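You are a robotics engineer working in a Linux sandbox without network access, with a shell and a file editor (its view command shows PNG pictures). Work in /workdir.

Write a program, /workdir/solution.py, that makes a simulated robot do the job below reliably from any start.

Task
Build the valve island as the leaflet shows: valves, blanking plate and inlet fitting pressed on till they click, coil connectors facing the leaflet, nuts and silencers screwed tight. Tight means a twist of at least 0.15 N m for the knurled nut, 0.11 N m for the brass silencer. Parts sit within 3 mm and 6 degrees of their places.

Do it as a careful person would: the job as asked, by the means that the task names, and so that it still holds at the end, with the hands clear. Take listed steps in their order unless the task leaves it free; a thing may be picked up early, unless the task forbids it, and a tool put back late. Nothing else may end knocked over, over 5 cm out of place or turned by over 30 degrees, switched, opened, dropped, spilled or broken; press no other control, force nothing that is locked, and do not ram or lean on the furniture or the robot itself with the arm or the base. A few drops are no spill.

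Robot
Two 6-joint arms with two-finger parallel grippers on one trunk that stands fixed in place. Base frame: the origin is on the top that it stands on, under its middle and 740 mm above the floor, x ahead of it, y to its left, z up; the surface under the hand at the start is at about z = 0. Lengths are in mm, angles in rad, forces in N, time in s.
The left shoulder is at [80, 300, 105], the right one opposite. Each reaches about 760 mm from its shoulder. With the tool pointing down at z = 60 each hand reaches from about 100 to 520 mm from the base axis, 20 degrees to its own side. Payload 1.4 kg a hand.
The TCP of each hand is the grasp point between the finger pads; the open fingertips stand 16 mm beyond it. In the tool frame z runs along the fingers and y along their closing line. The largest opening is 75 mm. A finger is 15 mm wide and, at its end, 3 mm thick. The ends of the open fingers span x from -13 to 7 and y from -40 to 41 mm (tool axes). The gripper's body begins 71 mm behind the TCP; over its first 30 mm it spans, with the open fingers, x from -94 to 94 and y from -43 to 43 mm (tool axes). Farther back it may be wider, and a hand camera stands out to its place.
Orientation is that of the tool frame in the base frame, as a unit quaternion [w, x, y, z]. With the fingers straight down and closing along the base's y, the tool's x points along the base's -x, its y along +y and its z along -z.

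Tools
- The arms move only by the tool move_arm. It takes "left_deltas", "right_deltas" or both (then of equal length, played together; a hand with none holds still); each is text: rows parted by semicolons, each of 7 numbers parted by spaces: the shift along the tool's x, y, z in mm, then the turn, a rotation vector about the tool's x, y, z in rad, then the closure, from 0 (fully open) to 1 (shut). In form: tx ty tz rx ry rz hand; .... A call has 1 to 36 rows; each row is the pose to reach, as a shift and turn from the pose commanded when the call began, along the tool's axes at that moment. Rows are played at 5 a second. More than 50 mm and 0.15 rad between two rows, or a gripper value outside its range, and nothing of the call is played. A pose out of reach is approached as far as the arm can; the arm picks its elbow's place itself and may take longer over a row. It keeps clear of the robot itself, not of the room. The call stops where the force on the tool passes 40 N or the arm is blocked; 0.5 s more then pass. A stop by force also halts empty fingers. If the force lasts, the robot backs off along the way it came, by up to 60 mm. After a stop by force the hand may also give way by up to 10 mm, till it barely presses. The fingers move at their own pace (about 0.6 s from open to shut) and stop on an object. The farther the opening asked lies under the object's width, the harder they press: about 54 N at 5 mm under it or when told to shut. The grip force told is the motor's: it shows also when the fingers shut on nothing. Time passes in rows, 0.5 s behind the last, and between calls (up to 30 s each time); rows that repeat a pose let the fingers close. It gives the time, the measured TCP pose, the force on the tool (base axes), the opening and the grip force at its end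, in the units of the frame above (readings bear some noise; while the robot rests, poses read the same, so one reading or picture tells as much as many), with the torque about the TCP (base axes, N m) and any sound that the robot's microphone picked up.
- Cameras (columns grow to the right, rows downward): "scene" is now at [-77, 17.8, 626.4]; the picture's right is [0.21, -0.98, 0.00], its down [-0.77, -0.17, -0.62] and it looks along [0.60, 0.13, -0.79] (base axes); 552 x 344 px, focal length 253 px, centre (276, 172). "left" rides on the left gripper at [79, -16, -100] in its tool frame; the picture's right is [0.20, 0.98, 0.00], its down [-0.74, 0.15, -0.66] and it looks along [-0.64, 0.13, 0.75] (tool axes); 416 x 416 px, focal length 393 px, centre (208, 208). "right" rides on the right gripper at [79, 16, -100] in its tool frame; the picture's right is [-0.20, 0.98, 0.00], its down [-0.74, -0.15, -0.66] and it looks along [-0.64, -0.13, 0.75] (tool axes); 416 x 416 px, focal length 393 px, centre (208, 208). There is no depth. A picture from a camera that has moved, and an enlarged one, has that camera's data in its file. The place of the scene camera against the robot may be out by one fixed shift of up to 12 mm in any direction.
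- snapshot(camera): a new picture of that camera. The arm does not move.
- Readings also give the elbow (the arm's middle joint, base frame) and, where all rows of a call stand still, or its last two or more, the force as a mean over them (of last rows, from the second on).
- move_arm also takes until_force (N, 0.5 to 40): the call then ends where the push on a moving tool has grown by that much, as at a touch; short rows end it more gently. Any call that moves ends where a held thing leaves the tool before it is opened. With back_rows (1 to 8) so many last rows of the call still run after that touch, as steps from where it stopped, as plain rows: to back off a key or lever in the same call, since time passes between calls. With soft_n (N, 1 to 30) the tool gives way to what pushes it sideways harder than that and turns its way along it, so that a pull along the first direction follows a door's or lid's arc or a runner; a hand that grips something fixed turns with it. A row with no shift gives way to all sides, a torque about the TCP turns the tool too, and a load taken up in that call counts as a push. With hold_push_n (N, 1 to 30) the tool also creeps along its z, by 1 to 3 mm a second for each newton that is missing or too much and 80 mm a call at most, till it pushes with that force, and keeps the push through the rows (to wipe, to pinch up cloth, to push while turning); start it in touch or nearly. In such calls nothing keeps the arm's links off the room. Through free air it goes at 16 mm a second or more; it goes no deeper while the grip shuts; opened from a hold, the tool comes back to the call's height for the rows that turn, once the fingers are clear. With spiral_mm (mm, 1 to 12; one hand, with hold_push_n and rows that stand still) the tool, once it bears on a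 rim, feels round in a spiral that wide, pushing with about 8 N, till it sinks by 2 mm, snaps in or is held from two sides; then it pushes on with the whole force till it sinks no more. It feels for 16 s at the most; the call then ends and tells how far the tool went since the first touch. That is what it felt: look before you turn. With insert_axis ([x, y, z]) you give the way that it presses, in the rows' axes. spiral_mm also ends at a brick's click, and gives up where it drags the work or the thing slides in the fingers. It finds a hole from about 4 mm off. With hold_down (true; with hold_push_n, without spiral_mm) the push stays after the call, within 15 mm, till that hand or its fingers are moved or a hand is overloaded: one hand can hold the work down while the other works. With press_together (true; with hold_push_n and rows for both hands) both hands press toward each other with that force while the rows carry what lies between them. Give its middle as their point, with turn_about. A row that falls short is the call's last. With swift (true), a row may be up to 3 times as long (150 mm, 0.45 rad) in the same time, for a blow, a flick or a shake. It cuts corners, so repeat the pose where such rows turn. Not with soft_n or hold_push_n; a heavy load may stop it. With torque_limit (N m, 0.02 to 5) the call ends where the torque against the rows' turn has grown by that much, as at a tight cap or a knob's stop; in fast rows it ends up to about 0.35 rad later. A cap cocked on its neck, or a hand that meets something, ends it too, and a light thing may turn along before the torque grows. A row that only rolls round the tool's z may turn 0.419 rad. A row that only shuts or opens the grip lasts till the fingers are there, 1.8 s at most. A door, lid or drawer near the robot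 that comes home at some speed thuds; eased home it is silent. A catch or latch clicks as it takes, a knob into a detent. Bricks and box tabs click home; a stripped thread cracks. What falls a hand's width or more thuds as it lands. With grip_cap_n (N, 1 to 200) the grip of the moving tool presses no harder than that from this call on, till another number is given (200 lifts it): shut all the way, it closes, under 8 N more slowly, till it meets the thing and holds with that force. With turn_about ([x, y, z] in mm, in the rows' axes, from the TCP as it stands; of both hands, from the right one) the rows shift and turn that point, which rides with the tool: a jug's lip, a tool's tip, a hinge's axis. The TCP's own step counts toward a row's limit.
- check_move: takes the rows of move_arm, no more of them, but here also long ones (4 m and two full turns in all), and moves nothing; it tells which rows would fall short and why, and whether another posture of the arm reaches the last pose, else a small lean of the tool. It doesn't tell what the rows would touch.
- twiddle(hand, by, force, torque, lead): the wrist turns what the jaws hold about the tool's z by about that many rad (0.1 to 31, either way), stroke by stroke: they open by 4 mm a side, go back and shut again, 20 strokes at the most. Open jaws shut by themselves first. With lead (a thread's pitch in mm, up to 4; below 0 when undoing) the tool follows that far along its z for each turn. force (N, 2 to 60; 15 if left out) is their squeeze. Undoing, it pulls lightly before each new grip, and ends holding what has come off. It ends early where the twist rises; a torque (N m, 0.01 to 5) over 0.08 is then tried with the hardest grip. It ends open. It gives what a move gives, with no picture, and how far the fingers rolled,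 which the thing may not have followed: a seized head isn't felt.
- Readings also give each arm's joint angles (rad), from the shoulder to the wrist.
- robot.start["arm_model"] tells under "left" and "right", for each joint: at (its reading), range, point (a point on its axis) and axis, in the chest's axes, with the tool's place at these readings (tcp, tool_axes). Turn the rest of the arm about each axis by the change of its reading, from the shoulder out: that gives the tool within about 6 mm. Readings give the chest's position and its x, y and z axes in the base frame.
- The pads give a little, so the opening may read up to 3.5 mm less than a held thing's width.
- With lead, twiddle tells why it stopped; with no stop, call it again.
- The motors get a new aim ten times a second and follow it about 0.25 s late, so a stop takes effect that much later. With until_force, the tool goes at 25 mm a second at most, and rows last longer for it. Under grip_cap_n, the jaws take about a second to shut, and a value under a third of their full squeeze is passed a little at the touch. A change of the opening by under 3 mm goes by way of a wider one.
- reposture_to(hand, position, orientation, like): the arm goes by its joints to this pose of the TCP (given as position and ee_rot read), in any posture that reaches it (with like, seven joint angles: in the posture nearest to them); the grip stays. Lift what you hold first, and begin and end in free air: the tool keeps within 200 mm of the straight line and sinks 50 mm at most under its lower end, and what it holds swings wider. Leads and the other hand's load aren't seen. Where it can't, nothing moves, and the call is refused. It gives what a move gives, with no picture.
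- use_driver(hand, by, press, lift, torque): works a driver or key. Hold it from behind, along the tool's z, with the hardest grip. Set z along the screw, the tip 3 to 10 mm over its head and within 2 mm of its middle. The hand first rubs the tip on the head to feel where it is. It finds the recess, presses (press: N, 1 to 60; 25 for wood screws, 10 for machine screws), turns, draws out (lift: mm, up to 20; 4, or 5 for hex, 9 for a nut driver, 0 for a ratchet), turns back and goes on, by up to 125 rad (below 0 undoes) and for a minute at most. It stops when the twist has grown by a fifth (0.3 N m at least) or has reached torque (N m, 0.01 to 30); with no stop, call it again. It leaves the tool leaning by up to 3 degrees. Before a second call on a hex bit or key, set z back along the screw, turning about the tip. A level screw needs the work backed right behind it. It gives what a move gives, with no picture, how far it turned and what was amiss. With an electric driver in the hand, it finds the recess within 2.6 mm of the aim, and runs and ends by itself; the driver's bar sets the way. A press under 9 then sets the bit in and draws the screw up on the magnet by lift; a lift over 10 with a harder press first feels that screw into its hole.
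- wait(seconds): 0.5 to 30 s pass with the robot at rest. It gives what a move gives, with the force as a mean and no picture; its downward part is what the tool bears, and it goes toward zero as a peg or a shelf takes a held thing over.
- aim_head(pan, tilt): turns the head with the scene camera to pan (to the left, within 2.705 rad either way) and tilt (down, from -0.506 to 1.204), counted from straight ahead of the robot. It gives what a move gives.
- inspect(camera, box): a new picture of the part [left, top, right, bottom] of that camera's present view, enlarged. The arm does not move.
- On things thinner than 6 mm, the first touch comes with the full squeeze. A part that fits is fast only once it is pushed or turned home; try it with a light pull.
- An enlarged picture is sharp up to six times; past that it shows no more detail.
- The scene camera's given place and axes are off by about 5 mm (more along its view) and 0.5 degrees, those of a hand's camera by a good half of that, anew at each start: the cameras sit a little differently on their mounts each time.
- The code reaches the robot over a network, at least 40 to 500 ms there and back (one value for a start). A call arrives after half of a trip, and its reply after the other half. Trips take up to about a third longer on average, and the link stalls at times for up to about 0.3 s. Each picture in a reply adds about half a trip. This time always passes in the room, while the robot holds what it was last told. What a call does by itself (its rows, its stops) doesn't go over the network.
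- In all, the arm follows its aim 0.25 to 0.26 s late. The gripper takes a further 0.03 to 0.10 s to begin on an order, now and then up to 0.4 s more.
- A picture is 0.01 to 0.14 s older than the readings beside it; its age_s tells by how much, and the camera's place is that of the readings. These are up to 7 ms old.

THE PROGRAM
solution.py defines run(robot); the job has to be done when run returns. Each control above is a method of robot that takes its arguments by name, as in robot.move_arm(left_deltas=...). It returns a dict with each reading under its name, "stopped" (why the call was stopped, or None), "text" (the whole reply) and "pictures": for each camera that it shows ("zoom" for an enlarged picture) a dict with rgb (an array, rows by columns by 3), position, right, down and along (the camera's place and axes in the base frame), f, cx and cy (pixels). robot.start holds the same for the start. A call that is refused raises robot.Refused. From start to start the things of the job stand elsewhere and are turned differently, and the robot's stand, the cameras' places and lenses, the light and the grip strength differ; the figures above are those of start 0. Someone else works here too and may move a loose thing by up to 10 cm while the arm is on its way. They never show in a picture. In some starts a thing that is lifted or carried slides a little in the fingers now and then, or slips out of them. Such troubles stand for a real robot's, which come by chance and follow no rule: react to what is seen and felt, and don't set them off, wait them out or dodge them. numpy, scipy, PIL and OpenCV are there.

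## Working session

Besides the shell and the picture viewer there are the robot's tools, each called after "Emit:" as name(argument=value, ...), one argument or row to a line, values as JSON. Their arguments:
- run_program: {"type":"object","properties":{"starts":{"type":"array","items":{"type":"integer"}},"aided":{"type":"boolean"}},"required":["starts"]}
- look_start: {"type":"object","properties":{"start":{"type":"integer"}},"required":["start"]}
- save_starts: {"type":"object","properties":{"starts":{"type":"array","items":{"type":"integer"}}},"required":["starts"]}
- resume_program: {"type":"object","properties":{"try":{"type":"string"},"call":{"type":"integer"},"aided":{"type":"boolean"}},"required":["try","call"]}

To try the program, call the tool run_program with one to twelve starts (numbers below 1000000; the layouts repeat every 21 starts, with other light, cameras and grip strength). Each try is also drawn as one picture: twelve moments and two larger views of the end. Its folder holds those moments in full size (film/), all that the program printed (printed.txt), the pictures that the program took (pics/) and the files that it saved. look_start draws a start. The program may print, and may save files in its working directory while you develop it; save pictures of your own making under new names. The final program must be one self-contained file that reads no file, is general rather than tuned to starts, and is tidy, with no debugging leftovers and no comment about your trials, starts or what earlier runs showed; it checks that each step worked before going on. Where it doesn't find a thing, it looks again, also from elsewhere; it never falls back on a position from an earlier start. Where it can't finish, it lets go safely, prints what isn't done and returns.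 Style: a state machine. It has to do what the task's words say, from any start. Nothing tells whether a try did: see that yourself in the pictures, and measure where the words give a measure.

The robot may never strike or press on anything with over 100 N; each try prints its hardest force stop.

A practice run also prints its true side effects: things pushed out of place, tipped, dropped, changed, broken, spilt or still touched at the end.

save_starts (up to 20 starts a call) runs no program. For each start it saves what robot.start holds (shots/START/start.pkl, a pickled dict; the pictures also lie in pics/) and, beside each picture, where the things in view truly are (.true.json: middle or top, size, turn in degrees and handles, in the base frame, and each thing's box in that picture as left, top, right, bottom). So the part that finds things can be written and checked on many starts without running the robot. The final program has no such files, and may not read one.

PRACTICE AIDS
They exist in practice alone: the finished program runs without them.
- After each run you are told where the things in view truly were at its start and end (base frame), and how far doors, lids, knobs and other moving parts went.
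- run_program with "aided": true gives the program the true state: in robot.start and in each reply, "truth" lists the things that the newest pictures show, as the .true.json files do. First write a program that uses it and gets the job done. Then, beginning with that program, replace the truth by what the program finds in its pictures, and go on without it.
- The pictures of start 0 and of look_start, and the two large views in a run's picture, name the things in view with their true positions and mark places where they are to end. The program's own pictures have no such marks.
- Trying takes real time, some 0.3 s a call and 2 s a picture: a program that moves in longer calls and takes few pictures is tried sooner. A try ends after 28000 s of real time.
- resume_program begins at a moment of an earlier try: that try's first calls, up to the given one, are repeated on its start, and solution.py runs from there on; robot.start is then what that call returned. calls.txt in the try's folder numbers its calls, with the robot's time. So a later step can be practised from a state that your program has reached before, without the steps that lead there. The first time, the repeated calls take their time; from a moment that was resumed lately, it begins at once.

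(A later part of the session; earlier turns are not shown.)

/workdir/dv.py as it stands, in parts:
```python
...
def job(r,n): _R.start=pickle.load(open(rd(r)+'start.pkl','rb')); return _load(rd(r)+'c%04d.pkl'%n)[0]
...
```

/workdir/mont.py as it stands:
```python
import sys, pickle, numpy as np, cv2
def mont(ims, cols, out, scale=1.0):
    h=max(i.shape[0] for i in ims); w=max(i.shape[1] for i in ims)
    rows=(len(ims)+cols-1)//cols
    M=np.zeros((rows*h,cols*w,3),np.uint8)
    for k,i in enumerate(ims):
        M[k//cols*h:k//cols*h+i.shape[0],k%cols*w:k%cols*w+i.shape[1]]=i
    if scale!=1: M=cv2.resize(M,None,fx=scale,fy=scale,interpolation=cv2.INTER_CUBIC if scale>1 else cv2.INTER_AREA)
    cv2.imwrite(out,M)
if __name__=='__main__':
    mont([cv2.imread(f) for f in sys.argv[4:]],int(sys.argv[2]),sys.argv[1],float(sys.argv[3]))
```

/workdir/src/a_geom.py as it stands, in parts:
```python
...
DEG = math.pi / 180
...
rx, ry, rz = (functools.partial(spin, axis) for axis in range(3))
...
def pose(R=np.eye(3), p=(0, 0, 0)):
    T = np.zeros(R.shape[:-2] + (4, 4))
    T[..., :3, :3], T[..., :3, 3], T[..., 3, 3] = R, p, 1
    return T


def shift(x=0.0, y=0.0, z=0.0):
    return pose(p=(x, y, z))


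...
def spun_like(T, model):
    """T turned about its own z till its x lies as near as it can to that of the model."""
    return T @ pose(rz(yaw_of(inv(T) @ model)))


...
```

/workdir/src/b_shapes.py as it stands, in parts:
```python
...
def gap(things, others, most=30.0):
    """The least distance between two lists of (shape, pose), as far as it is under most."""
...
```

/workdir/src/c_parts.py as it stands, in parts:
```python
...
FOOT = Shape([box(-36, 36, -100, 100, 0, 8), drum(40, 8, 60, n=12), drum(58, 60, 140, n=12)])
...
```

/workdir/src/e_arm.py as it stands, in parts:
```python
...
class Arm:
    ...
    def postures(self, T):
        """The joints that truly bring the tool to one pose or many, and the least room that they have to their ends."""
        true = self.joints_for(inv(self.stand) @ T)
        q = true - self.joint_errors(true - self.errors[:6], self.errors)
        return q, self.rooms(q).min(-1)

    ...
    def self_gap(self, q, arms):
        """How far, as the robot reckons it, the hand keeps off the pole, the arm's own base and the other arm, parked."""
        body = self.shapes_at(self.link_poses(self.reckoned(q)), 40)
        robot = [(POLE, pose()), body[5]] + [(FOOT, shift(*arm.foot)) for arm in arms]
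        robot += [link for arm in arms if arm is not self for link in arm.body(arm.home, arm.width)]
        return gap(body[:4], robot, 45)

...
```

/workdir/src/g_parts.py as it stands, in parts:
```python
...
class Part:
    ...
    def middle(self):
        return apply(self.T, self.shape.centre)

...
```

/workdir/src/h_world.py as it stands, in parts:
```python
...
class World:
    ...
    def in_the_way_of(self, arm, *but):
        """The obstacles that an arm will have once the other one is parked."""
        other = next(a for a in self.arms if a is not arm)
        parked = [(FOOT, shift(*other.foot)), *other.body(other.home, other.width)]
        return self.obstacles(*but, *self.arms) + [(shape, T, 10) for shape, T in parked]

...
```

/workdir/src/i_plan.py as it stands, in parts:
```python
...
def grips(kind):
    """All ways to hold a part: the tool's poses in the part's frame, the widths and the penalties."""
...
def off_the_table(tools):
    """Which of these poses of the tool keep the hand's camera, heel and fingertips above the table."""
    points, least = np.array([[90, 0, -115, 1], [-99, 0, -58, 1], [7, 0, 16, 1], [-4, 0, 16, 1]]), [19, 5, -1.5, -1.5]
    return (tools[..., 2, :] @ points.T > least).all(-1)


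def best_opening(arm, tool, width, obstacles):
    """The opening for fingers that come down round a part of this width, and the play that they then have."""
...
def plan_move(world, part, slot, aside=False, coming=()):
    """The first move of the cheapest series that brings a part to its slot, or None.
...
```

```bash
cd /workdir && cat > tmp/d310.py <<'EOF'
exec(open("dv.py").read())
j=job('050_start310',116); w=j.world
nut=[p for p in w.loose if p.kind=='nut' and p.middle[0]<50][0]
arm=w.arms[0]
print(nut.T, nut.middle, nut.spaced, arm.errors[:6]/DEG, arm.errors[6:9], arm.low/DEG, arm.high/DEG, arm.foot, arm.bias[:3,3])
tools,widths,pen=grips('nut')
spins=np.array([pose(rz(a)) for a in np.arange(24)*15*DEG])
hands=(nut.T@spins)[:,None]@tools
slant=np.abs(hands[...,2,1])
ok=(slant<0.7)&(hands[...,2,2]<-0.38)&off_the_table(hands)
q,room=arm.postures(hands[ok]); H=hands[ok]; W=np.broadcast_to(widths,ok.shape)[ok]; S=slant[ok]
res=[]
for i in np.flatnonzero(room>-1*DEG):
    res.append((S[i],room[i]/DEG,arm.self_gap(q[i],w.arms),W[i],*(q[i]/DEG)))
res=np.array(res)
for lo,hi in((0,.14),(.14,.3),(.3,.55),(.55,.7)):
    r=res[(res[:,0]>=lo)&(res[:,0]<hi)]
    print(lo,hi,len(r))
    if len(r):
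        print(r[np.argsort(-np.minimum(r[:,1]*3,r[:,2]))[:6]])
print([ (p.kind,p.middle.round()) for p in w.loose])
EOF
./py tmp/d310.py; cat src/h_world.py | sed -n 1,110p
```

```text
[[  1.     0.     0.   -14.06]
 [ -0.     1.    -0.   320.51]
 [ -0.     0.     1.    -0.18]
 [  0.     0.     0.     1.  ]] [-14.06 320.51   7.62] True [ 0.65 -0.39 -0.07  3.32  1.72 -0.08] [  5.2  -12.17   0.63] [-173.    -88.     32.17  -88.    -88.   -118.  ] [148. 118. 175.  88.  88. 118.] [ 60. 300.   0.] [13.54  1.39 -5.12]
0 0.14 293
[[   0.     10.35   19.94   22.   -161.8    -0.12  144.02   60.52   11.17  -22.66]
 [   0.      9.8    18.95   22.   -162.37   -0.94  144.81   60.43   11.43  -23.18]
 [   0.      9.22   17.99   22.   -162.97   -1.78  145.6    60.36   11.71  -23.73]
 [   0.      9.79   16.49   22.   -162.38   -0.2   145.27   59.22   11.44  -23.19]
 [   0.      6.66   16.32   22.   -165.68  -12.21  147.58   59.05    8.32  -28.18]
 [   0.      5.96   14.3    22.   -166.43  -13.15  148.26   59.19    8.54  -28.91]]
0.14 0.3 0
0.3 0.55 0
0.55 0.7 0
[('blue', array([555., 307.,  33.])), ('red', array([228., 445.,  33.])), ('green', array([469., 375.,  33.])), ('yellow', array([333., 483.,  33.])), ('plate', array([652., 522.,   8.])), ('coil', array([ 50., 121.,  14.])), ('coil', array([121.,  -7.,  14.])), ('coil', array([  40., -136.,   14.])), ('coil', array([154., 326.,  13.])), ('nut', array([409., 182.,   8.])), ('nut', array([486., 239.,   8.])), ('nut', array([-14., 321.,   8.])), ('nut', array([309.,  98.,   8.])), ('silencer', array([281., 180.,  21.])), ('silencer', array([513., 498.,  21.])), ('fitting', array([384., 260.,  21.]))]
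# ----------------------------------------------------------------------------------------------------------
# What is known of the workplace
# ----------------------------------------------------------------------------------------------------------

# How high over its place a part first meets the pins, the hole or the stem, and from how far aside these catch it.
MEETS_AT = {"silencer": 9.0, "fitting": 13.0, "coil": 38.0, "nut": 10.0}
CATCHES_FROM = {"coil": 1.8, "nut": 2.4}

# Tightening the nut drags a coil clockwise, so it is put on turned a little the other way.
COIL_LEAD = 1 * DEG

# The forces, in N, with which a part is pushed home, one after the other; a valve may be a tight fit.
PUSHES = {"coil": (3,), "fitting": (3, 5, 7, 10, 14), "plate": (4, 7, 10, 15, 20),
          **dict.fromkeys(VALVE_COLOURS, (5, 9, 14, 19, 24, 29))}

# Of those that are screwed: the thread's length and pitch, how high up the fingertips take them, and N m for tight.
Thread = collections.namedtuple("Thread", "length pitch grip_height tight")
THREADS = {"silencer": Thread(5.0, 1.67, 20.0, 0.11), "nut": Thread(8.0, 1.25, 4.5, 0.15)}

CELL, BENCH_FRONT, BENCH_END = 10.0, -350.0, 680.0
CELLS_X, CELLS_Y = np.arange(-700, 701, CELL), np.arange(-400, 401, CELL)


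class Slot:
    """A place on the island, in the manifold's frame, and the leaflet's step in which it is filled."""

    def __init__(self, step, kind, x, y, z, under=None):
        self.step, self.kind, self.shape, self.under = step, kind, SHAPES[kind], under
        self.seat = pose(rz(COIL_LEAD * (kind == "coil")), (x, y, z))
        self.meets_at, self.catch, self.thread = MEETS_AT.get(kind, 7.2), CATCHES_FROM.get(kind, 1.2), THREADS.get(kind)
        self.rests_at = self.thread.length if self.thread else 0.0
        self.clicks, self.pushes = not self.thread and kind != "coil", PUSHES.get(kind, ())
        self.filled = self.fast = self.done = self.snapped = False
        self.standing, self.or_else, self.mendings = self.rests_at, [], 0

    def __str__(self):
        name = self.kind + " valve" * (self.kind in VALVE_COLOURS)
        return f"{name} on the {self.under}" if self.under else name


def island_slots(order):
    slots = [Slot(2, "silencer", x, 0, DECK - 9) for x in EXHAUSTS] + [Slot(3, "fitting", INLET, 0, DECK - 14)]
    for x, kind in zip(STATIONS, order):
        slots.append(Slot(3 if kind == "plate" else 4, kind, x, 0, DECK))
        if kind != "plate":
            slots.append(Slot(5, "coil", x, STEM_Y - COIL_HOLE_Y, DECK + 28, slots[-1]))
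            slots.append(Slot(6, "nut", x, STEM_Y, DECK + 56, slots[-1]))
    return sorted(slots, key=lambda s: s.step)


class World:
    """Things are (shape, pose, how far in mm the pose may be off). Parts of the kinds `astray` may lie anywhere."""

    def __init__(self, arms):
        self.arms, self.M = arms, None
        self.fixtures, self.slots, self.loose = [], [], []
        self.not_found, self.failed_poses, self.barred_poses = [], [], {arm.side: [] for arm in arms}
        self.astray = set()

        # For each cell of the table: whether it was ever seen bare, and how likely a missing part is there.
        self.bare = np.zeros((len(CELLS_Y), len(CELLS_X)), bool)
        self.likely = np.ones(self.bare.shape, np.float32)

    def fixed_things(self, but=()):
        things = self.fixtures + [(s.shape, self.M @ s.seat, 4) for s in self.slots if s.filled and s not in but]
        for arm in self.arms:
            if arm not in but:
                things += [(shape, T, 10) for shape, T in [(FOOT, shift(*arm.foot)), *arm.body(arm.q, arm.width)]]
        return things + [(POLE, self.arms[0].stand, 12)]

    def obstacles(self, *but):
        """All things but these arms, parts and slots."""
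        return self.fixed_things(but) + [(p.shape, p.T, 3) for p in self.loose if p not in but] + [(BACK_BOARD, self.M, 8)]

    def in_the_way_of(self, arm, *but):
        """The obstacles that an arm will have once the other one is parked."""
        other = next(a for a in self.arms if a is not arm)
        parked = [(FOOT, shift(*other.foot)), *other.body(other.home, other.width)]
        return self.obstacles(*but, *self.arms) + [(shape, T, 10) for shape, T in parked]

    def island(self):
        """The manifold with the parts on it that can sit in one way only, and the other parts on it."""
        exact = [s for s in self.slots if s.done and s.clicks and s.kind not in ROUND]
        solids = [solid.moved(s.seat) for s in exact for solid in s.shape.solids]
        marks = [(apply(s.seat, ring), colour) for s in exact for ring, colour in s.shape.marks]
        others = [(s.shape, self.M @ s.seat, 1.5) for s in self.slots if s.filled and s not in exact]
        return Shape(MANIFOLD.solids + solids, MANIFOLD.marks + marks), others

    def heed_clicks(self, arm, in_hand=None):
        """Takes in which catches have taken hold or let go, going by where the hand was."""
        while arm.clicks:
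            point, sound = arm.clicks.pop(0)
            slots = [s for s in self.slots if s.clicks and (s.filled or s is in_hand)]
            slots.sort(key=lambda s: abs(apply(inv(self.M @ s.seat), point)[0]))
            if sound == "pop":
                self.suspect(slots)
            elif slots:
                slots[0].fast, slots[0].snapped, slots[0].or_else = True, True, []

    @staticmethod
    def suspect(slots):
        """One of these has let go. The first is pressed anew, and only if that stays silent the next."""
        slots = [s for s in slots if s.fast]
        if slots:
            slots[0].fast, slots[0].done, slots[0].or_else = False, False, slots[1:]

    def left_over(self, kind):
        return COUNTS[kind] - sum(s.filled and s.kind == kind for s in self.slots)

    def missing(self):
```

View /workdir/runs/050_start310/film.png

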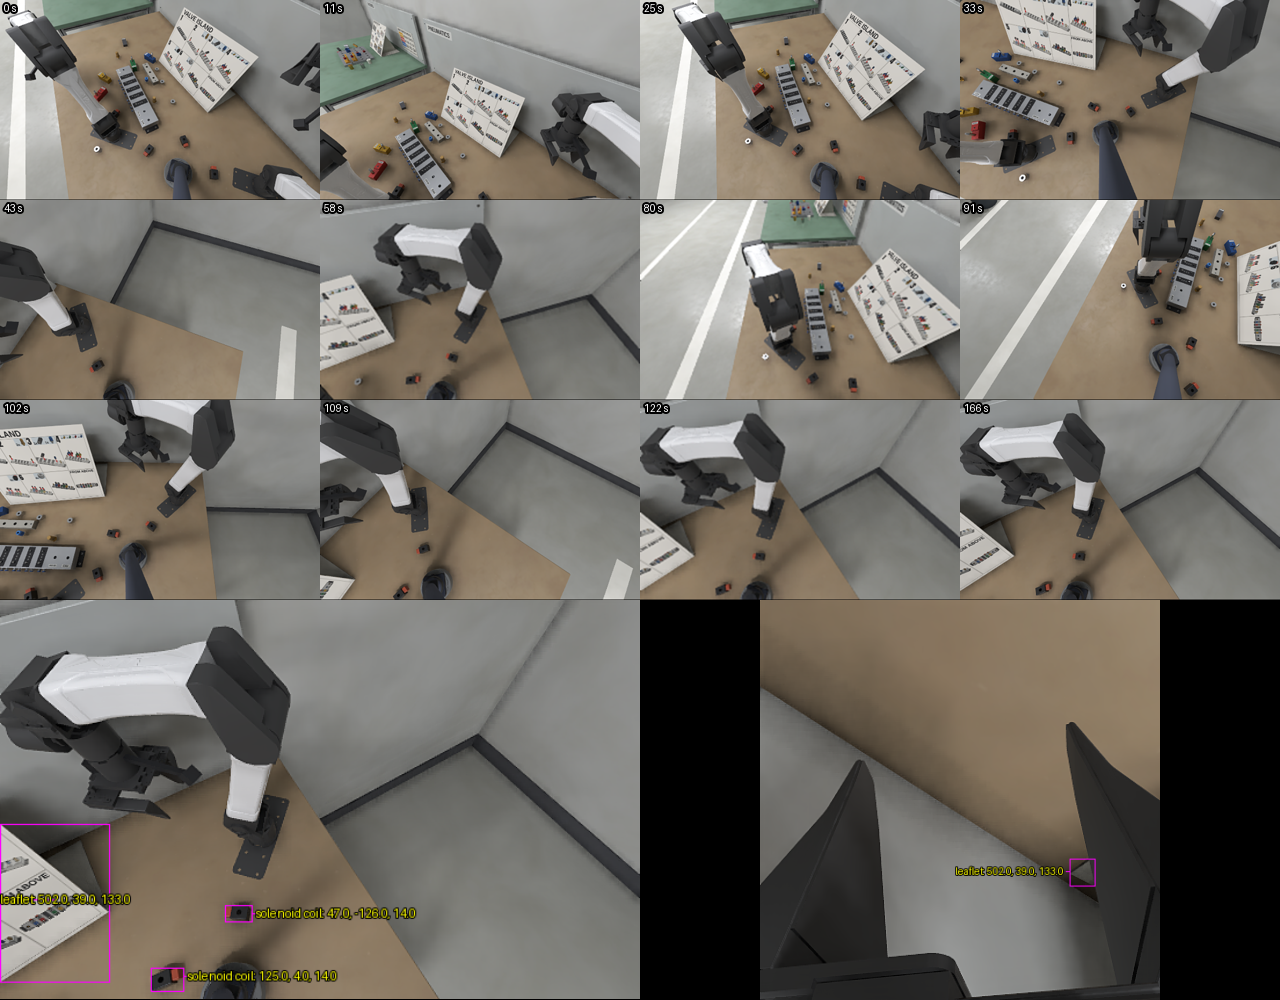

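```bash
cd /workdir && cat runs/049_start310/printed.txt | head -40; wc -l runs/049_start310/calls.txt; tail -150 runs/049_start310/calls.txt | cut -c1-110 | awk 'NR%1==0' | head -150 | cut -c1-90 | tail -90
```

```text
Trouble in CHOOSE: the nut can't be got at
Trouble in CHOOSE: the nut can't be got at
Trouble in CHOOSE: the nut can't be got at
Trouble in CHOOSE: the nut can't be got at
Trouble in CHOOSE: the nut can't be got at
Trouble in CHOOSE: the nut can't be got at
Trouble in CHOOSE: the nut can't be got at
Trouble in CHOOSE: the nut can't be got at
Trouble in CHOOSE: the nut can't be got at
Trouble in CHOOSE: the nut can't be got at
Trouble in CHOOSE: the nut can't be got at
Trouble in CHOOSE: the nut can't be got at
Trouble in CHOOSE: the nut can't be got at
Trouble in CHOOSE: the nut can't be got at
Trouble in CHOOSE: the nut can't be got at
Trouble in CHOOSE: the nut can't be got at
Trouble in CHOOSE: the nut can't be got at
Trouble in CHOOSE: the nut can't be got at
Trouble in CHOOSE: the nut can't be got at
Trouble in CHOOSE: the nut can't be got at
Trouble in CHOOSE: the nut can't be got at
Trouble in CHOOSE: the nut can't be got at
Not done: nut on the coil on the yellow valve
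1331 runs/049_start310/calls.txt
1242 2049.8 s move_arm
1243 2049.9 s snapshot
1244 2063.1 s reposture_to
1245 2065.3 s move_arm
1246 2065.5 s check_move
1247 2066.7 s move_arm
1248 2066.8 s snapshot
1249 2080.7 s reposture_to
1250 2082.7 s move_arm
1251 2083.0 s check_move
1252 2084.2 s move_arm
1253 2084.3 s snapshot
1254 2097.7 s reposture_to
1255 2099.7 s move_arm
1256 2099.9 s check_move
1257 2101.1 s move_arm
1258 2101.2 s snapshot
1259 2114.2 s reposture_to
1260 2116.2 s move_arm
1261 2116.4 s check_move
1262 2117.6 s move_arm
1263 2117.7 s snapshot
1264 2131.1 s reposture_to
1265 2133.1 s move_arm
1266 2133.3 s check_move
1267 2134.5 s move_arm
1268 2134.6 s snapshot
1269 2147.4 s reposture_to
1270 2149.4 s move_arm
1271 2149.6 s check_move
1272 2150.8 s move_arm
1273 2150.9 s snapshot
1274 2163.3 s reposture_to
1275 2165.3 s move_arm
1276 2165.5 s check_move
1277 2166.7 s move_arm
1278 2166.8 s snapshot
1279 2179.3 s reposture_to
1280 2181.3 s move_arm
1281 2181.5 s check_move
1282 2182.7 s move_arm
1283 2182.8 s snapshot
1284 2195.9 s reposture_to
1285 2197.9 s move_arm
1286 2198.1 s check_move
1287 2199.3 s move_arm
1288 2199.4 s snapshot
1289 2211.6 s reposture_to
1290 2213.6 s move_arm
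1291 2213.8 s check_move
1292 2215.0 s move_arm
1293 2215.1 s snapshot
1294 2228.0 s reposture_to
1295 2230.0 s move_arm
1296 2230.2 s check_move
1297 2231.4 s move_arm
1298 2231.5 s snapshot
1299 2244.5 s reposture_to
1300 2246.6 s move_arm
1301 2246.8 s check_move
1302 2248.0 s move_arm
1303 2248.1 s snapshot
1304 2261.1 s reposture_to
1305 2263.2 s move_arm
1306 2263.3 s check_move
1307 2264.5 s move_arm
1308 2264.6 s snapshot
1309 2277.1 s reposture_to
1310 2279.1 s move_arm
1311 2279.3 s check_move
1312 2280.5 s move_arm
1313 2280.6 s snapshot
1314 2294.0 s reposture_to
1315 2296.1 s move_arm
1316 2296.2 s check_move
1317 2297.5 s move_arm
1318 2297.6 s snapshot
1319 2310.6 s reposture_to
1320 2312.7 s move_arm
1321 2312.8 s check_move
1322 2314.1 s move_arm
1323 2314.2 s snapshot
1324 2327.2 s reposture_to
1325 2329.3 s move_arm
1326 2329.5 s check_move
1327 2330.7 s move_arm
1328 2330.8 s snapshot
1329 2331.7 s check_move
1330 2339.5 s move_arm
1331 2340.5 s move_arm
```

```bash
cd /workdir && cat > tmp/d310.py <<'EOF'
exec(open("dv.py").read())
import time
j=job('050_start310',116); w=j.world
nut=[p for p in w.loose if p.kind=='nut' and p.middle[0]<50][0]
arm=w.arms[0]
slot=[s for s in w.slots if s.kind=='nut'][0]
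for aside in (True,False):
    t=time.time(); m=plan_move(w,nut,slot,aside)
    print(aside,time.time()-t, m and (m.arm.side,m.play,m.width,m.final,m.arm.postures(m.source@m.grip)[0]/DEG))
tools,widths,pen=grips('nut')
spins=np.array([pose(rz(a)) for a in np.arange(24)*15*DEG])
hands=(spun_like(nut.T,w.M)@spins)[:,None]@tools
slant=np.abs(hands[...,2,1])
ok=(slant<0.14)&(hands[...,2,2]<-0.38)&off_the_table(hands)
q,room=arm.postures(hands[ok]); H=hands[ok]; W=np.broadcast_to(widths,ok.shape)[ok]; S=slant[ok]
res=[]
obs=w.in_the_way_of(arm,nut)
for i in np.flatnonzero(room>0*DEG):
    body=arm.body(q[i],30)
    own=gap(body[:3],[(FOOT,shift(*arm.foot)),body[5]],40)
    o1=gap(body[:3],[(FOOT,shift(*arm.foot))],40)
    o2=gap(body[:3],[(FOOT,arm.stand@shift(*arm.foot))],40)
    res.append((room[i]/DEG,arm.self_gap(q[i],w.arms),best_opening(arm,H[i],W[i],obs)[1],own,o1,o2,math.asin(H[i][2,0])/DEG,*(q[i]/DEG)))
res=np.array(res)
print(res[np.argsort(-np.minimum(res[:,0]*4,res[:,3]))[:12]])
print(res[np.argsort(-res[:,3])[:6]])
EOF
./py tmp/d310.py; grep -n "^FOOT\|^POLE\|^LINKS" -A3 src/*.py | cut -c1-200
```

```text
True 2.8190994262695312 None
False 2.6840035915374756 None
[[  10.5    19.98   -1.75    8.25    8.25    9.26   29.99 -161.63   -0.18  144.08   60.5    11.22  -22.74]
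 [   9.94   16.53   -3.21    6.79    6.79    7.79   29.99 -162.21   -0.26  145.33   59.21   11.48  -23.27]
 [   1.67   15.35   -4.67    7.3     7.3    15.67   29.99 -171.13    2.93  140.99   61.41    8.58  -17.81]
 [   1.26   14.38   -4.85    7.3     7.3    13.82   29.99 -171.56    2.12  141.83   61.3     8.78  -18.2 ]
 [   1.26   12.22   -8.85    5.35    5.35   14.52   29.99 -171.57    2.84  142.27   60.15    8.79  -18.2 ]
 [   9.95   19.     -4.16    4.79    4.79    7.09   29.99 -162.21   -1.01  144.87   60.42   11.48  -23.27]
 [   9.37   18.04   -6.34    3.47    3.47    3.63   29.99 -162.81   -1.84  145.65   60.34   11.75  -23.82]
 [   0.84   13.49   -5.58    7.3     7.3    11.44   29.99 -172.01    1.31  142.66   61.21    8.99  -18.6 ]
 [   6.79   16.34  -10.56   -0.56    2.13    3.2    19.99 -165.54  -12.27  147.63   59.05    8.36  -28.29]
 [  19.57   13.72  -13.49   -2.02   -1.62   -0.23   29.99 -151.76   -4.12  147.69   59.78   13.59  -27.43]
 [   6.08   13.94  -12.19   -2.19   -1.34    0.06   19.99 -166.29  -12.57  148.91   57.95    8.58  -29.02]
 [   6.09   14.09  -12.74   -2.74   -1.34    0.03   19.99 -166.29  -13.21  148.3    59.19    8.58  -29.02]]
[[  10.5    19.98   -1.75    8.25    8.25    9.26   29.99 -161.63   -0.18  144.08   60.5    11.22  -22.74]
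 [   1.67   15.35   -4.67    7.3     7.3    15.67   29.99 -171.13    2.93  140.99   61.41    8.58  -17.81]
 [   1.26   14.38   -4.85    7.3     7.3    13.82   29.99 -171.56    2.12  141.83   61.3     8.78  -18.2 ]
 [   0.84   13.49   -5.58    7.3     7.3    11.44   29.99 -172.01    1.31  142.66   61.21    8.99  -18.6 ]
 [   9.94   16.53   -3.21    6.79    6.79    7.79   29.99 -162.21   -0.26  145.33   59.21   11.48  -23.27]
 [   1.26   12.22   -8.85    5.35    5.35   14.52   29.99 -171.57    2.84  142.27   60.15    8.79  -18.2 ]]
src/c_parts.py:58:POLE = Shape([drum(50, 0, 12, n=12), box(-33, 33, -33, 33, 12, 75),
src/c_parts.py-59-              Solid(circle(20, 0, n=8), circle(18, 560, -150, n=8))])
src/c_parts.py-60-
src/c_parts.py-61-
--
src/c_parts.py:104:FOOT = Shape([box(-36, 36, -100, 100, 0, 8), drum(40, 8, 60, n=12), drum(58, 60, 140, n=12)])
src/c_parts.py:105:LINKS = [Shape([box(-36, 36, -38, 38, -36, 264)]),
src/c_parts.py-106-         Shape([box(-98, 45, -50, 50, -45, 90), box(-92, -28, -33, 33, 90, 278)]),
src/c_parts.py-107-         Shape([box(-72, 34, -42, 42, -34, 108)])]
src/c_parts.py-108-
```

```bash
cd /workdir && ls shots | tr '\n' ' '; cat dry.py; grep -n "^CAMERAS\|^GRIPPER" -A4 src/c_parts.py
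```

```text
0 1 10 11 12 13 14 15 16 17 18 19 2 21 27 3 4 42 5 6 7 8 9 """decision logic over the layouts with the skills stubbed out"""
from t14 import *
exec(open('top.py').read())
def checkpoint(*a): pass
def trace(*a):
    if a[0]=='TROUBLE' and os.environ.get('ONE'): pickle.dump((J.world.loose and [(p.kind,p.T) for p in J.world.loose],[(A.q,A.width,A.load and (A.load.kind,A.load.T)) for A in J.world.arms],[s.filled for s in J.world.slots],GOAL,J.world.arms.index(J.arm)),open('tmp/stuck%d.pkl'%S,'wb'))
    if a[0]=='TROUBLE': OUT.append('!!'+str(a[1])); J.patience-=60+300*bool(os.environ.get('ONE')); cv2.imwrite('tmp/stuck%d.png'%S,label(top(J.world,J.part.middle,220,.8),'%d %s %d'%(S,J.part.kind,norm(J.part.middle-J.world.arms[0].foot))))
import dev; dev.checkpoint=checkpoint; dev.trace=trace
def put(A,q): A.told=A.commanded=inv(A.bias)@A.tool_pose(q)
Arm.picture=lambda *a:None
Arm.permits=lambda *a,**k:True
def travel(w,goal):
    global GOAL; GOAL=goal
    r=plan_route(w.arm,goal,w.world.obstacles(w.arm)); put(w.arm,goal)
Worker.set_opening=lambda *a:None; Worker.travel=travel; Worker.move=lambda w,p:put(w.arm,p[-1])
class Dry(Job):
    def calibrate(j): j.arm.calibrated=True; OUT.append('CAL'); return State.CHOOSE
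    def examine(j):
        W,p=j.world,j.part; arm=min(W.arms,key=lambda a:abs(norm(p.middle-a.foot)-330)-150*(a is j.arm))
        if not j.employ(arm): return State.CALIBRATE
        j.view_of(p.middle,p); p.checked=True; return State.CHOOSE
    def fetch(j):
        m,p,A=j.move,j.part,j.arm; T=m.source@m.grip; g=A.self_gap(A.postures(T)[0],j.world.arms)
        OUT.append(p.kind[:3]+'%s%d%s%s%s'%('' if A is j.world.arms[0] else 'O',round(-math.asin(T[2,0])/DEG),'w' if m.width>40 else 's' if m.width<10 else '','(%.0f)'%m.play if m.play<3.5 else '','<%d>'%g if g<20 else '')+('' if m.final else '>'))
        A.width=m.width+10; j.worker.approach(T,max(T[2,3],apply(p.T,p.shape.corners)[:,2].max())+22-T[2,3])
        j.world.loose.remove(p); A.load=Part(p.kind,inv(m.grip),1,1); put(A,A.above(T,[25])[0])
        return State.PUSH if j.pushed else State.INSERT if m.final else State.SET_DOWN
    def set_down(j):
        j.worker.approach(j.move.target@j.move.grip,14); j.arm.load=None; j.worker.rise(60)
        j.part.T=j.move.target; j.part.spaced=True; j.world.loose.append(j.part); return State.EXAMINE
    def insert(j):
        s=j.slot; j.worker.approach(j.move.target@j.move.grip,s.meets_at-s.rests_at+12); j.arm.load=None; j.worker.rise(40); j.employ(j.world.arms[0])
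        if s.thread:
            r=plan_strokes(j.arm,apply(j.world.M@s.seat,(s.thread.grip_height+s.rests_at)*UP),s.rests_at,HOLDS[s.kind][0][2]+13,j.world.obstacles(j.arm,*[x for x in j.world.slots if x.seat[0,3]==s.seat[0,3]]))
            if len(r)<17: OUT.append('[%d]'%(len(r)*7.5-7.5))
        s.filled=True; v=s.under.under if s.kind=='nut' else s
        if v.clicks:
            t0=time.time(); T,c,o=plan_press(j.world,j.arm,v,j.world.M@v.seat); j.arm.width=o; j.worker.approach(T,9); j.worker.rise(55)
            if os.environ.get('P'): OUT.append('P%d/%d/%.0f/%.1fs'%(o,-math.asin(T[2,0])/DEG,clearance(j.arm,j.arm.postures(T)[0],j.world.obstacles(j.arm,v),o),time.time()-t0))
        s.filled=s.fast=s.done=True; return State.CHOOSE
    def push(j):
        A,p=j.arm,j.pushed; d=plan_push(A,p,j.world.obstacles(p,A),*((j.move.width,[(A.load.shape,A.load.T)]) if A.load else ()))
        OUT.append('PUSH:%s@%d/t%d/%d%s'%(p.kind[:3],norm(p.middle-A.foot),math.acos(-d.tool[2,2])/DEG+.5,norm(d.step),'r'*int(d.riding)))
        A.width=A.width if A.load else 0; j.worker.approach(d.tool,50)
        p.T=shift(*d.step)@p.T; put(A,A.above(shift(*d.step)@d.tool,[70])[0]); return State.SET_DOWN if A.load else State.CHOOSE
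    def search(j): OUT.append('SEARCH'); return None
    def recover(j): j.arm.load=None; return State.CHOOSE
    def finish(j): return None
for S in map(int,sys.argv[1:]):
    W=make(S); OUT=[]; t0=time.time(); J=Dry.__new__(Dry); J.world=W; J.head=type('H',(),{'picture':lambda *a:OUT.append('HEAD')})(); J.worker=Worker(W.arms[0],W); J.robot=type('R',(),{'Refused':KeyError})
    J.slot=J.part=J.move=J.pushed=None; J.most_done,J.patience,J.searches,J.peers_left=0,PATIENCE,0,0; W.arms[0].calibrated=True
    for A in W.arms:
        q=A.q; A.errors=ERROR_USUAL.copy(); A.errors[3]=float(os.environ.get('J4',-2))*DEG; A.assume(A.errors); A.home=A.swung_out if A is W.arms[0] else A.drawn_in; put(A,A.home)
    for p in W.loose: p.checked=p.spaced=False
    J.run(State.CHOOSE)
    print(S,'%.0fs'%(time.time()-t0),'done',J.most_done,'moves',len(OUT),' '.join(o for o in OUT if os.environ.get('ALL') or not re.fullmatch(r'[a-z]{3}-?\d+>?',o)),flush=True)
100:GRIPPER = Shape([box(-99, 8, -43, 43, -92, -58), drum(32, -200, -92, x=-44, n=8)])
101:CAMERAS = {side: Shape([box(-13, 13, -14, 14, -15, 15).moved(pose(ry(-40 * DEG), (90, y, -115))),
102-                        Solid(rectangle(-17, -13, -12, 12, -136), rectangle(78, 88, y - 10, y + 10, -112))])
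103-           for side, y in (("left", -18), ("right", 18))}
104-FOOT = Shape([box(-36, 36, -100, 100, 0, 8), drum(40, 8, 60, n=12), drum(58, 60, 140, n=12)])
105-LINKS = [Shape([box(-36, 36, -38, 38, -36, 264)]),
```

```bash
cd /workdir && cat src/j_skills.py; sed -n 110,237p src/h_world.py
```

```text
# ----------------------------------------------------------------------------------------------------------
# What an arm does with the help of its camera
# ----------------------------------------------------------------------------------------------------------

# A thing counts as seen where this share of its edges is found.
SEEN = 0.5

# The hand's rolls for looking at a thing from several sides.
SIDES = (0.0, 70 * DEG, -70 * DEG)

# The grip for screwing, in N, lets the pads slip before a thread can strip.
SCREW_GRIP = 30.0

# Till its thread has taken, a part is held down with so many N.
STARTING_PUSH = 3.0

# The wrist's own friction reads as up to so many N m, and from so many on a thread is stiff.
FREE_TWIST, STIFF = 0.06, 0.1


class Worker:
    """An arm at work. `local` is the manifold's pose as its camera last saw it from close by."""

    def __init__(self, arm, world):
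        self.arm, self.world, self.local = arm, world, world.M

    # Getting about

    def arrives(self, path, pace=1.0):
        arm = self.arm
        return arm.follow(path, pace=pace) or apart(arm.tool, arm.true_pose(path[-1])) < 12

    def move(self, path):
        if not self.arrives(path):
            raise Trouble(f"the {self.arm.side} arm fell short")

    def travel(self, goal):
        """Far out the arm sways, so it goes slowly there; and its friction may pass for a block, so it tries twice."""
        arm = self.arm
        reach = norm((arm.true_pose(np.array([arm.q, goal]))[:, :3, 3] - arm.foot)[:, :2]).max()
        for _ in range(2):
            route = plan_route(arm, goal, self.world.obstacles(arm))
            if self.arrives(np.repeat(route, 2, 0)[:-1], np.clip((780 - reach) / 300, 0.4, 1)):
                return
        raise Trouble(f"the {arm.side} arm fell short")

    def may_take(self, tool):
        """Whether the robot would let the arm come down to this pose of the tool and move a little about it."""
        arm = self.arm
        descent = arm.above(tool, (50, 25, 0))
        if min(arm.self_gap(q, self.world.arms) for q in descent) >= 45:
            return True
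        around = arm.postures(np.array([shift(*4 * rz(a * DEG)[:, 0]) @ tool for a in range(0, 360, 90)]))[0]
        return arm.permits([*(np.r_[q[0], FOLDED[1:]] for q in (arm.q, descent[0])), *descent, *around], last=7)

    def rise(self, by):
        self.move(self.arm.above(self.arm.tool, np.linspace(0, by, int(by / 7) + 2)[1:]))

    def approach(self, tool, over, along_pads=False):
        """Travels to well over a pose of the tool, and comes down to so far over it."""
        high, *path = self.arm.above(tool, over + np.array([18, 12, 6, 0]), along_pads)
        self.travel(high)
        self.move(path)

    def set_opening(self, opening):
        if abs(self.arm.width - opening) > 1:
            self.arm.grip([opening])

    def let_go(self, obstacles):
        """Eases the fingers open as far as there is room, and takes them up off the part."""
        arm = self.arm
        top = apply(arm.tool @ arm.load.T, arm.load.shape.corners)[:, 2].max()
        arm.load = None
        arm.grip([arm.width + 3.5, arm.width + 3.5, best_opening(arm, arm.tool, arm.width + 1, obstacles)[0]])
        self.rise(max(top + 14 - height(arm, arm.q), 20))

    # Looking

    def sight(self, span):
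        """A picture, in which the island is sought within span mm; that tells more of the arm's errors."""
        arm, M = self.arm, self.world.M
        island, covers = self.world.island()
        picture, covers = arm.picture(), covers + arm.covers(2)
        centre, pivot, fits = picture.on_level(picture.middle - [0, 80], DECK), arm.tool[:3, 3], []
        for sway, lean in itertools.product((0, 4, -4), (0, 3.5, -3.5, 7, -7)):
            R = rot(rz(arm.q[0]) @ [sway, lean, 0] * DEG)
            T = search(island, about(R, pivot) @ M, picture, centre, span, np.arange(-6, 7, 3) * DEG, covers)
            T = fit_edges(island, T, [picture], [30, 30, 30, 0.1, 0.1, 0.1], covers, 6, rounds=6).T
            fits.append(fit_edges(island, T, [picture], [30, 30, 30, 0.1, 0.1, 0.1], covers, 4, rounds=6))
            if fits[-1].support > 0.78 or arm.calibrated:
                break
        fit = max(fits, key=lambda f: f.support)
        tool, lever = M @ inv(fit.T) @ arm.tool, np.eye(6)
        lever[:3, 3:] = -np.cross(np.eye(3), tool[:3, 3] - M[:3, 3])
        trace("sight", fit.support, fit.count, d6(offset(tool, arm.tool)))
        show("sight", picture, [(island, fit.T)], covers)
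        if fit.support > (0.6 if self.world.astray else 0.78) and fit.count > 100:
            arm.learn(tool, lever @ fit.spread @ lever.T)
            picture.camera = tool @ arm.mount
            if arm.table is None:
                arm.table = table_colour(picture, M)
        picture.covers = [(shape, picture.camera @ inv(arm.mount), margin) for shape, _, margin in arm.covers(2)[:2]]
        return picture

    def face(self, point, distance=220, roll=0.0, part=None, unlike=()):
        """Goes to where the camera looks down on a point from between the fingers."""
        self.travel(plan_view(self.world, self.arm, point, distance, roll, part, unlike))
        if self.arm.width < 25:
            self.set_opening(40)

    def close_up(self, shape, T, margin):
        return self.arm.picture(apply(T, shape.corners), margin)

    def fit_part(self, kind, T, picture, span, sigma, covers):
        """Fits a part that is expected at T, give or take span mm; a hexagon is tried at several turns."""
        shape, fits = SHAPES[kind], []
        for turn in (0, 20, -20) if kind in HEXAGONAL else (0,):
            guess = T @ pose(rz(turn * DEG))
            found = search(shape, guess, picture, apply(T, shape.centre), span, covers=covers, grain=0.6)
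            guess[:3, 3] += apply(found, shape.centre) - apply(guess, shape.centre)
            fits.append(fit_edges(shape, guess, [picture], sigma, covers, reach=1.5 + span / 10, rounds=6))
        return max(fits, key=lambda f: f.support)

    def locate(self, part, span):
        """Measures a part that lies just under the fingers."""
        covers = self.arm.covers(1.5) + [(s, T, 1) for s, T, _ in self.world.obstacles(part, *self.world.arms)]
        picture = self.close_up(part.shape, part.T, span + 3)
        fit = self.fit_part(part.kind, part.T, picture, span, [4, 4, 4, 0.012, 0.012, 0.12], covers)
        trace("locate", fit.support, d6(offset(fit.T, part.T)))
        show("locate", picture, [(part.shape, fit.T)], covers)
        if fit.support < SEEN:
            raise Trouble(f"the {part.kind} is not where it was")
        part.T = fit.T
        twin = turned_twin(part.kind, fit, picture, covers)
        if twin is not None and not (part.kind == "nut" and part.stray):
            part.flip(twin)
            raise Trouble(f"the {part.kind} lies another way round")

    def measure_load(self):
        """Measures how the part sits between the fingers; it may have slid, or turned about the pads or its stem."""
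        arm, load, by_stem = self.arm, self.arm.load, self.arm.width < STEM_WIDTH + 3

        def fit_near(held, span):
            T, axes = arm.tool @ held, np.kron(np.eye(2), arm.tool[:3, :3])
            spread = axes @ np.diag(np.array([2, 1, 2, 0.012, 0.03, 0.015]) ** 2) @ axes.T
            spread[3:, 3:] += np.outer(T[:3, 2], T[:3, 2]) * 0.08 ** 2 * by_stem
            return self.fit_part(load.kind, T, picture, span, np.linalg.inv(spread), arm.covers()[:2])

        picture = self.close_up(load.shape, arm.tool @ load.T, 7)
        fit = fit_near(load.T, 7)
        if fit.support < 0.63:
            trace("load astray", fit.support)
            picture = self.close_up(load.shape, shift(z=-6) @ arm.tool @ load.T, 24)
            down = -unit(arm.tool[2, :3] * [1, 0, 1])
            slips = itertools.product((0, 16), range(-30, 31, 10), (0, -20, 20) if by_stem else (0,))
            fits = [fit_near(shift(*slide * down) @ about(ry(a * DEG), PAD) @ load.T @ about(rz(b * DEG), [0, STEM_Y, 0]), 14)
                    for slide, a, b in slips]
            fit = fit_near(inv(arm.tool) @ max(fits, key=lambda f: f.support).T, 5)
        trace("load", fit.support, d6(offset(inv(arm.tool) @ fit.T, load.T)), arm.width)
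        show("load", picture, [(load.shape, fit.T)], arm.covers()[:2])
        if fit.support < SEEN:
            raise Trouble(f"the {load.kind} is not held as it should be")
        load.T = inv(arm.tool) @ fit.T

    def measure_island(self):
        """Gives the number of edge points that the measurement rests on."""
        (island, covers), arm, M = self.world.island(), self.arm, self.world.M
        picture, covers = arm.picture(), covers + arm.covers(1.5)
        point = apply(arm.tool, TIP) - 30 * UP
        slid = apply(search(island, M, picture, point, 9, covers=covers, grain=1) @ inv(M), point) - point
        fit = max((fit_edges(island, T, [picture], [2.5, 2.5, 2.5, 0.005, 0.005, 0.008], covers, 5, M, rounds=7)
                   for T in (M, shift(*slid) @ M)), key=lambda f: f.support)
        trace("island", fit.support, fit.count, d6(offset(fit.T, self.world.M)))
        show("island", picture, [(island, fit.T)], covers)
        if fit.support < SEEN:
            raise Trouble("the island is not where it should be")
        self.local = fit.T
        return fit.count * (fit.support > 0.7)

    def measure_seated(self, slot):
        """The share of its edges that a part on the island shows, and how far it is off its place."""
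        seat = self.local @ slot.seat
        covers = self.arm.covers(1.5) + [(MANIFOLD, self.local, -0.5)]
        covers += [(s.shape, shift(z=s.rests_at * (not s.fast)) @ self.local @ s.seat, -0.3)
                   for s in self.world.slots if s.filled and s is not slot]
        T = shift(z=slot.rests_at * (not slot.fast)) @ seat
        picture = self.close_up(slot.shape, T, 10)
        free = self.fit_part(slot.kind, T, picture, 8, [2, 2, 2, 0.02, 0.02, 0.1], covers)
        fit = fit_edges(slot.shape, free.T, [picture], [0.15, 0.15, 9, 0.02, 0.02, 9], covers, reach=2, prior=T)
        trace("seated", fit.support, free.support, fit.count, d6(offset(fit.T, seat)))
        show("seated", picture, [(slot.shape, fit.T)], covers)
        miss = offset(fit.T, seat)
        reversed_plate = slot.kind == "plate" and turned_twin(slot.kind, free, picture, covers) is not None
        if reversed_plate or not -6 < miss[2] < slot.meets_at + 2.5:
            return 0.0, miss
        return max(fit.support, free.support - 0.2) * min(1, fit.count / 50), miss

    def miss_of(self, slot):
        """How far a part is off its place, as seen from here or else from other sides; None if it is not there."""
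        top, findings = apply(self.world.M @ slot.seat, slot.shape.high * UP), [(0.45, None)]
        for roll in (None, *SIDES) if norm(apply(self.arm.tool, TIP) - top) < 60 else SIDES:
            if roll is not None:
                with contextlib.suppress(NoWay if roll else ()):
                    self.face(top, 170, roll)
                self.sight(15)
            with contextlib.suppress(Trouble):
                if self.measure_island() > 100 or roll is not None:
                    findings.append(self.measure_seated(slot))
            if findings[-1][0] > 0.6:
                break
        return max(findings, key=lambda finding: finding[0])[1]

    def from_all_sides(self, point, margin=None):
        """Pictures of a point from several sides, enlarged to a margin round it if one is given."""
        self.set_opening(FULL_OPENING)
        pictures = []
        for roll in SIDES:
            with contextlib.suppress(NoWay if pictures else ()):
                self.face(point, 240, roll, unlike=[picture.eye for picture in pictures])
            whole = self.sight(15)
            pictures.append(self.arm.picture(point, margin) if margin else whole)
            pictures[-1].camera, pictures[-1].covers = whole.camera, whole.covers
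        return pictures

    def look_closely(self, guess):
        """Looks closely, from several sides, at what may be a stray part. True if it is one."""
        world = self.world
        close_ups = self.from_all_sides(guess.middle, guess.shape.radius + 22)
        found = [p for p in world.seek_strays(self.arm, close_ups, guess.kind, guess.middle, 25) if p.quality > STRAY_FOUND]
        if found:
            world.take_in_stray(found[0])
        else:
            world.not_found.append(guess)
        return bool(found)

    def look_round(self, point, kinds):
        """Looks round a place for a part of one of these kinds, however it lies. True if there is one."""
        world, pictures = self.world, self.from_all_sides(point)
        guesses = [guess for kind in kinds for guess in world.seek_strays(self.arm, pictures, kind, point, 130)]
        guesses.sort(key=world.trust, reverse=True)
        return any(self.look_closely(guess) for guess in guesses[:3] if world.trust(guess) > STRAY_LIKELY)

    # Putting a part in

    def hand_for(self, T):
        """The tool's pose that brings the load to T; a round one is turned no more than it has to be."""
        arm = self.arm
        return (spun_like(T, arm.tool @ arm.load.T) if arm.load.kind in ROUND else T) @ inv(arm.load.T)

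    def height_over(self, slot):
        return (inv(self.local @ slot.seat) @ self.arm.tool @ self.arm.load.T)[2, 3]

    def enter(self, slot, aside):
        """Lines the load up just over its pins, hole or stem, shifted by aside, and dips it.

        Gives how much deeper it went than it has to for being in.
        """
        arm = self.arm
        for over in (6.0, 4.5, 4.5):
            self.measure_load()
            self.measure_island()
            foot, before = arm.load.T[:3, 3], arm.tool
            way = arm.jacobian(arm.q, foot)[:, 1]
            meeting = shift(*(aside + (slot.meets_at - 1) * UP)) @ self.local @ slot.seat
            goal = self.hand_for(nudge(meeting, way / way[2] * np.repeat([over, 7], 3)))
            arm.settle(goal, foot)
            trace("settled", d6(offset(arm.tool @ shift(*foot), goal @ shift(*foot))))
            if norm(offset(arm.tool, before) * [1, 1, 0.5, 100, 100, 100]) < 3:
                break
        deep = max(slot.meets_at - (5.5 if slot.kind == "coil" else 3.5), slot.rests_at + 1.5)
        arm.dip(self.height_over(slot) - max(slot.meets_at - 7, slot.rests_at - 2), foot)
        trace("dipped", slot.meets_at - self.height_over(slot), d6(offset(arm.tool, self.hand_for(self.local @ slot.seat))))
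        if self.height_over(slot) > deep:
            arm.dip(4, foot)
            trace("dipped", slot.meets_at - self.height_over(slot))
        if slot.kind in VALVE_COLOURS and deep < self.height_over(slot) < slot.meets_at:
            self.bear_down(slot, foot)
            trace("forced", slot.meets_at - self.height_over(slot), slot.fast)
        return deep - self.height_over(slot)

    def bear_down(self, slot, point):
        """Pushes harder and harder till the slot's part clicks, and eases off."""
        for force in slot.pushes:
            self.world.heed_clicks(self.arm, slot)
            if not slot.fast:
                self.arm.push(force, point)
        self.arm.push(0, point)
        self.world.heed_clicks(self.arm, slot)

    def stroke(self, tools, sink, force, piece=30):
        """Shuts the fingers and turns them through these poses, so many at a time, till it gets stiff.

        They sink by so much on the way, and bear down with this force. Gives the twist that is left in the wrist.
        """
        arm = self.arm
        path = arm.solve(np.array([shift(z=-sink * s) @ T for s, T in zip(np.linspace(0, 1, len(tools)), tools)]), 0.0)
        path = np.array([arm.pushing(q, force, PAD) for q in path])
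        arm.grip([0, 0], SCREW_GRIP)
        for postures in np.array_split(path, math.ceil(len(path) / piece)):
            arm.follow(postures[::-2][::-1], pace=3)
            if arm.moment[2] > STIFF:
                break
        return arm.moment[2]

    def swing_back(self, tools, opening):
        """Opens the fingers and takes them back to the first of these poses from wherever a stroke has ended."""
        arm = self.arm
        reached = np.argmin([norm(rotvec(inv(T) @ arm.tool)) for T in tools])
        arm.follow([arm.q, arm.q, *arm.solve(tools[:max(reached, 1):3][::-1], 0.0)], opening, pace=3)


    def missing(self):
        """The kinds of which fewer loose parts are known than there must be."""
        return [k for k in SHAPES if sum(p.kind == k and p.quality > CERTAIN for p in self.loose) < self.left_over(k)]

    def doubtful(self):
        """The uncertain finds that may be missing parts."""
        return [p for p in self.loose if p.quality <= CERTAIN and p.kind in self.missing()]

    def notice(self, viewer, picture, centre, span, in_doubt=None):
        """Takes in what a picture shows of the table within a square round the centre, and gives the parts there.

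        in_doubt: a part that is to be forgotten unless it is found anew.
        """
        def in_view(part):
            inside = np.abs((part.middle - centre) @ self.M[:3, :2]).max() < span
            return inside and picture.shows(picture.project(apply(part.T, part.shape.rim))).mean() > 0.7

        known = self.fixed_things([viewer]) + [(OUTLETS, self.M, 2)] + (viewer.covers(2) if viewer in self.arms else [])
        evidence = Evidence(picture, viewer.table, centre, known)
        pixels = plane_pixels(evidence.picture, self.M, CELLS_X, CELLS_Y)
        shown, covered = evidence.picture.shows(pixels), sample(np.float32(evidence.covered), pixels) > 0.3
        like_table = sample(evidence.table, pixels) > 0.7
        self.bare |= shown & like_table & ~covered
        self.likely[shown] *= np.where(like_table, 0.3 * covered, 3 - 2 * covered)[shown]
        self.loose = [p for p in self.loose if not (in_view(p) and evidence.denies(p.shape, p.T))]
        kinds, expected = filter(self.left_over, SHAPES), list(filter(in_view, self.loose))
        found = list(filter(in_view, find_parts(evidence, kinds, centre, 1.4 * span, expected)))
        for part, former in itertools.product(found, expected):
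            if part.kind == former.kind in self.astray and part.overlaps(former):
                part.turn_like(former)
        self.loose = [p for p in self.loose if p is not in_doubt]
        for part in found:
            rivals = [p for p in self.loose if p.overlaps(part)]
            if all(part.merit > p.merit * (0.5 if p.kind == part.kind else 1) for p in rivals):
                self.loose = [p for p in self.loose if p not in rivals] + [part]
                for same in (p for p in rivals if p.kind == part.kind and apart(p.T, part.T) < 8):
                    part.checked, part.spaced = same.checked, same.spaced
        for part in found:
            if part in self.doubtful() or part.kind in self.astray and part.quality < PLAIN:
                part.confirm(viewer.picture(apply(part.T, part.shape.corners), 12), known)
        return [p for p in found if p in self.loose]

    def grow_stale(self):
        """Things have moved: a missing part may be anywhere, and a new find counts for more than an old one."""
        self.likely[:], self.not_found = 1, []
        for part in self.loose:
            part.score /= 4

    def trust(self, part):
        """A find counts less where a close look has found nothing before."""
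        return part.quality / (1 + sum(map(part.overlaps, self.not_found)))

    def forget_surplus(self):
        """Keeps as many of each kind as there must be."""
        ranked = sorted(self.loose, key=self.trust, reverse=True)
        self.loose = [p for kind in SHAPES for p in [p for p in ranked if p.kind == kind][:self.left_over(kind)]]

    def seek_strays(self, viewer, pictures, kind, centre, span):
        """What looks like such a part, on or against other things, in pictures from several sides; the best first."""
        fixed = self.fixtures + [(OUTLETS, self.M, 2)] + [(FOOT, shift(*arm.foot), 2) for arm in self.arms]
        fixed += [(s.shape, self.M @ s.seat, 2) for s in self.slots if s.filled]
        fixed += [(p.shape, p.T, 2) for p in self.loose if p.quality > (PLAIN if p.kind == kind else CERTAIN)]
        found = find_strays([Novelty(p, viewer.table, centre, fixed + p.covers) for p in pictures], kind, centre, fixed, span)
        trace("stray", kind, span, [(part.quality, part.middle, math.acos(part.T[2, 2]) / DEG) for part in found[:3]])
        show("stray", pictures, [(part.shape, part.T) for part in found[:2]], (kind, centre, fixed, viewer.table, span))
        return found

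    def take_in_stray(self, part):
        """A silencer or a nut may have fallen right onto its thread; any other part counts as loose."""
        self.loose = [p for p in self.loose if p.kind != part.kind or p.quality > PLAIN or norm(p.middle - part.middle) > 150]
        for slot in self.slots:
            x, y, z = (inv(self.M @ slot.seat) @ part.T)[:3, 3]
            if slot.kind == part.kind and slot.thread and upright(part.T) and math.hypot(x, y) < 4 and z < slot.meets_at:
                slot.filled = True
                return
        part.checked, part.stray, part.spaced = True, True, lowest([(part.shape, part.T)]) > 5
        self.loose.append(part)

    def cells(self):
        return apply(self.M, np.dstack(np.meshgrid(CELLS_X, CELLS_Y, 0)))

    def cleared_under(self, grid, things):
        for shape, T, *_ in things:
            fill(grid, (apply(inv(self.M) @ T, shape.corners)[:, :2] - [CELLS_X[0], CELLS_Y[0]]) / CELL, 0)
        return grid

    def hiding_place(self, near):
        """Where a missing part most likely lies, rather near a point than far from it."""
        aloft, points = bool(self.astray & set(self.missing())), self.cells()
        taken = [(p.shape, p.T) for p in self.loose] + [t for t in self.fixtures if t[0] is EASEL or not aloft]
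        likely = self.cleared_under(cv2.erode(self.likely.clip(0, 3), np.ones((2, 2))), taken)
        likely *= np.min([norm(points - arm.foot) for arm in self.arms], 0) < 790
        likely *= (CELLS_Y[:, None] > BENCH_FRONT) & (np.abs(CELLS_X) < BENCH_END) & (norm(points) > 60)
        worth = cv2.GaussianBlur(likely, (0, 0), 4) ** 0.5 / (1 + (norm(points - near) / 300) ** 2)
        place = points.reshape(-1, 3)[worth.argmax()]
        return place + aloft * self.ground(place) * UP

    def ground(self, place):
        """About how high a thing comes to lie that falls there."""
        return DECK * (MANIFOLD.distance(apply(inv(self.M), [place * [1, 1, 0]]))[0] < 30)

    def looked_at(self, place):
        around = norm((self.cells() - place)[..., :2]) < 85
        self.likely[around] = 0.01 * self.likely[around].clip(0, 1)

    def cluttered(self, place):
        """Whether there is anything near a place that a part could lie on or lean against."""
        things = self.fixtures + [(p.shape, p.T) for p in self.loose] + [(FOOT, shift(*arm.foot)) for arm in self.arms]
        return any(shape.distance(apply(inv(T), [place]))[0] < 90 for shape, T, *_ in things)

    def free_spots(self, part):
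        """A few places on the bare table where this part could be set down, within easy reach of one arm or both."""
        free = self.cleared_under(cv2.morphologyEx(np.uint8(self.bare), cv2.MORPH_CLOSE, disc(2)),
                                  self.obstacles(part, *self.arms) + [(FOOT, shift(*arm.foot)) for arm in self.arms])
        room = CELL * cv2.distanceTransform(np.pad(free, 1), cv2.DIST_L2, 5)[1:-1, 1:-1].ravel()
        points = self.cells().reshape(-1, 3)
        near, far = (norm(points - arm.foot) for arm in self.arms)
        worth = 3 * np.minimum(room, part.shape.radius + 45) - 0.1 * norm(points - part.middle)
        worth[(room < part.shape.radius + 12) | (norm(points - POLE.centre * [1, 1, 0]) < 230) | (points[:, 0] < 0)] = -np.inf
        spots = []
        for strain in (np.abs(near - 300), np.maximum(near, far), np.abs(near - 420), np.abs(near - 340)):
            best = np.argmax(worth - 0.6 * strain)
            if np.isfinite(worth[best]):
                spots.append(points[best])
                worth[norm(points - points[best]) < 60] = -np.inf
        return spots
```

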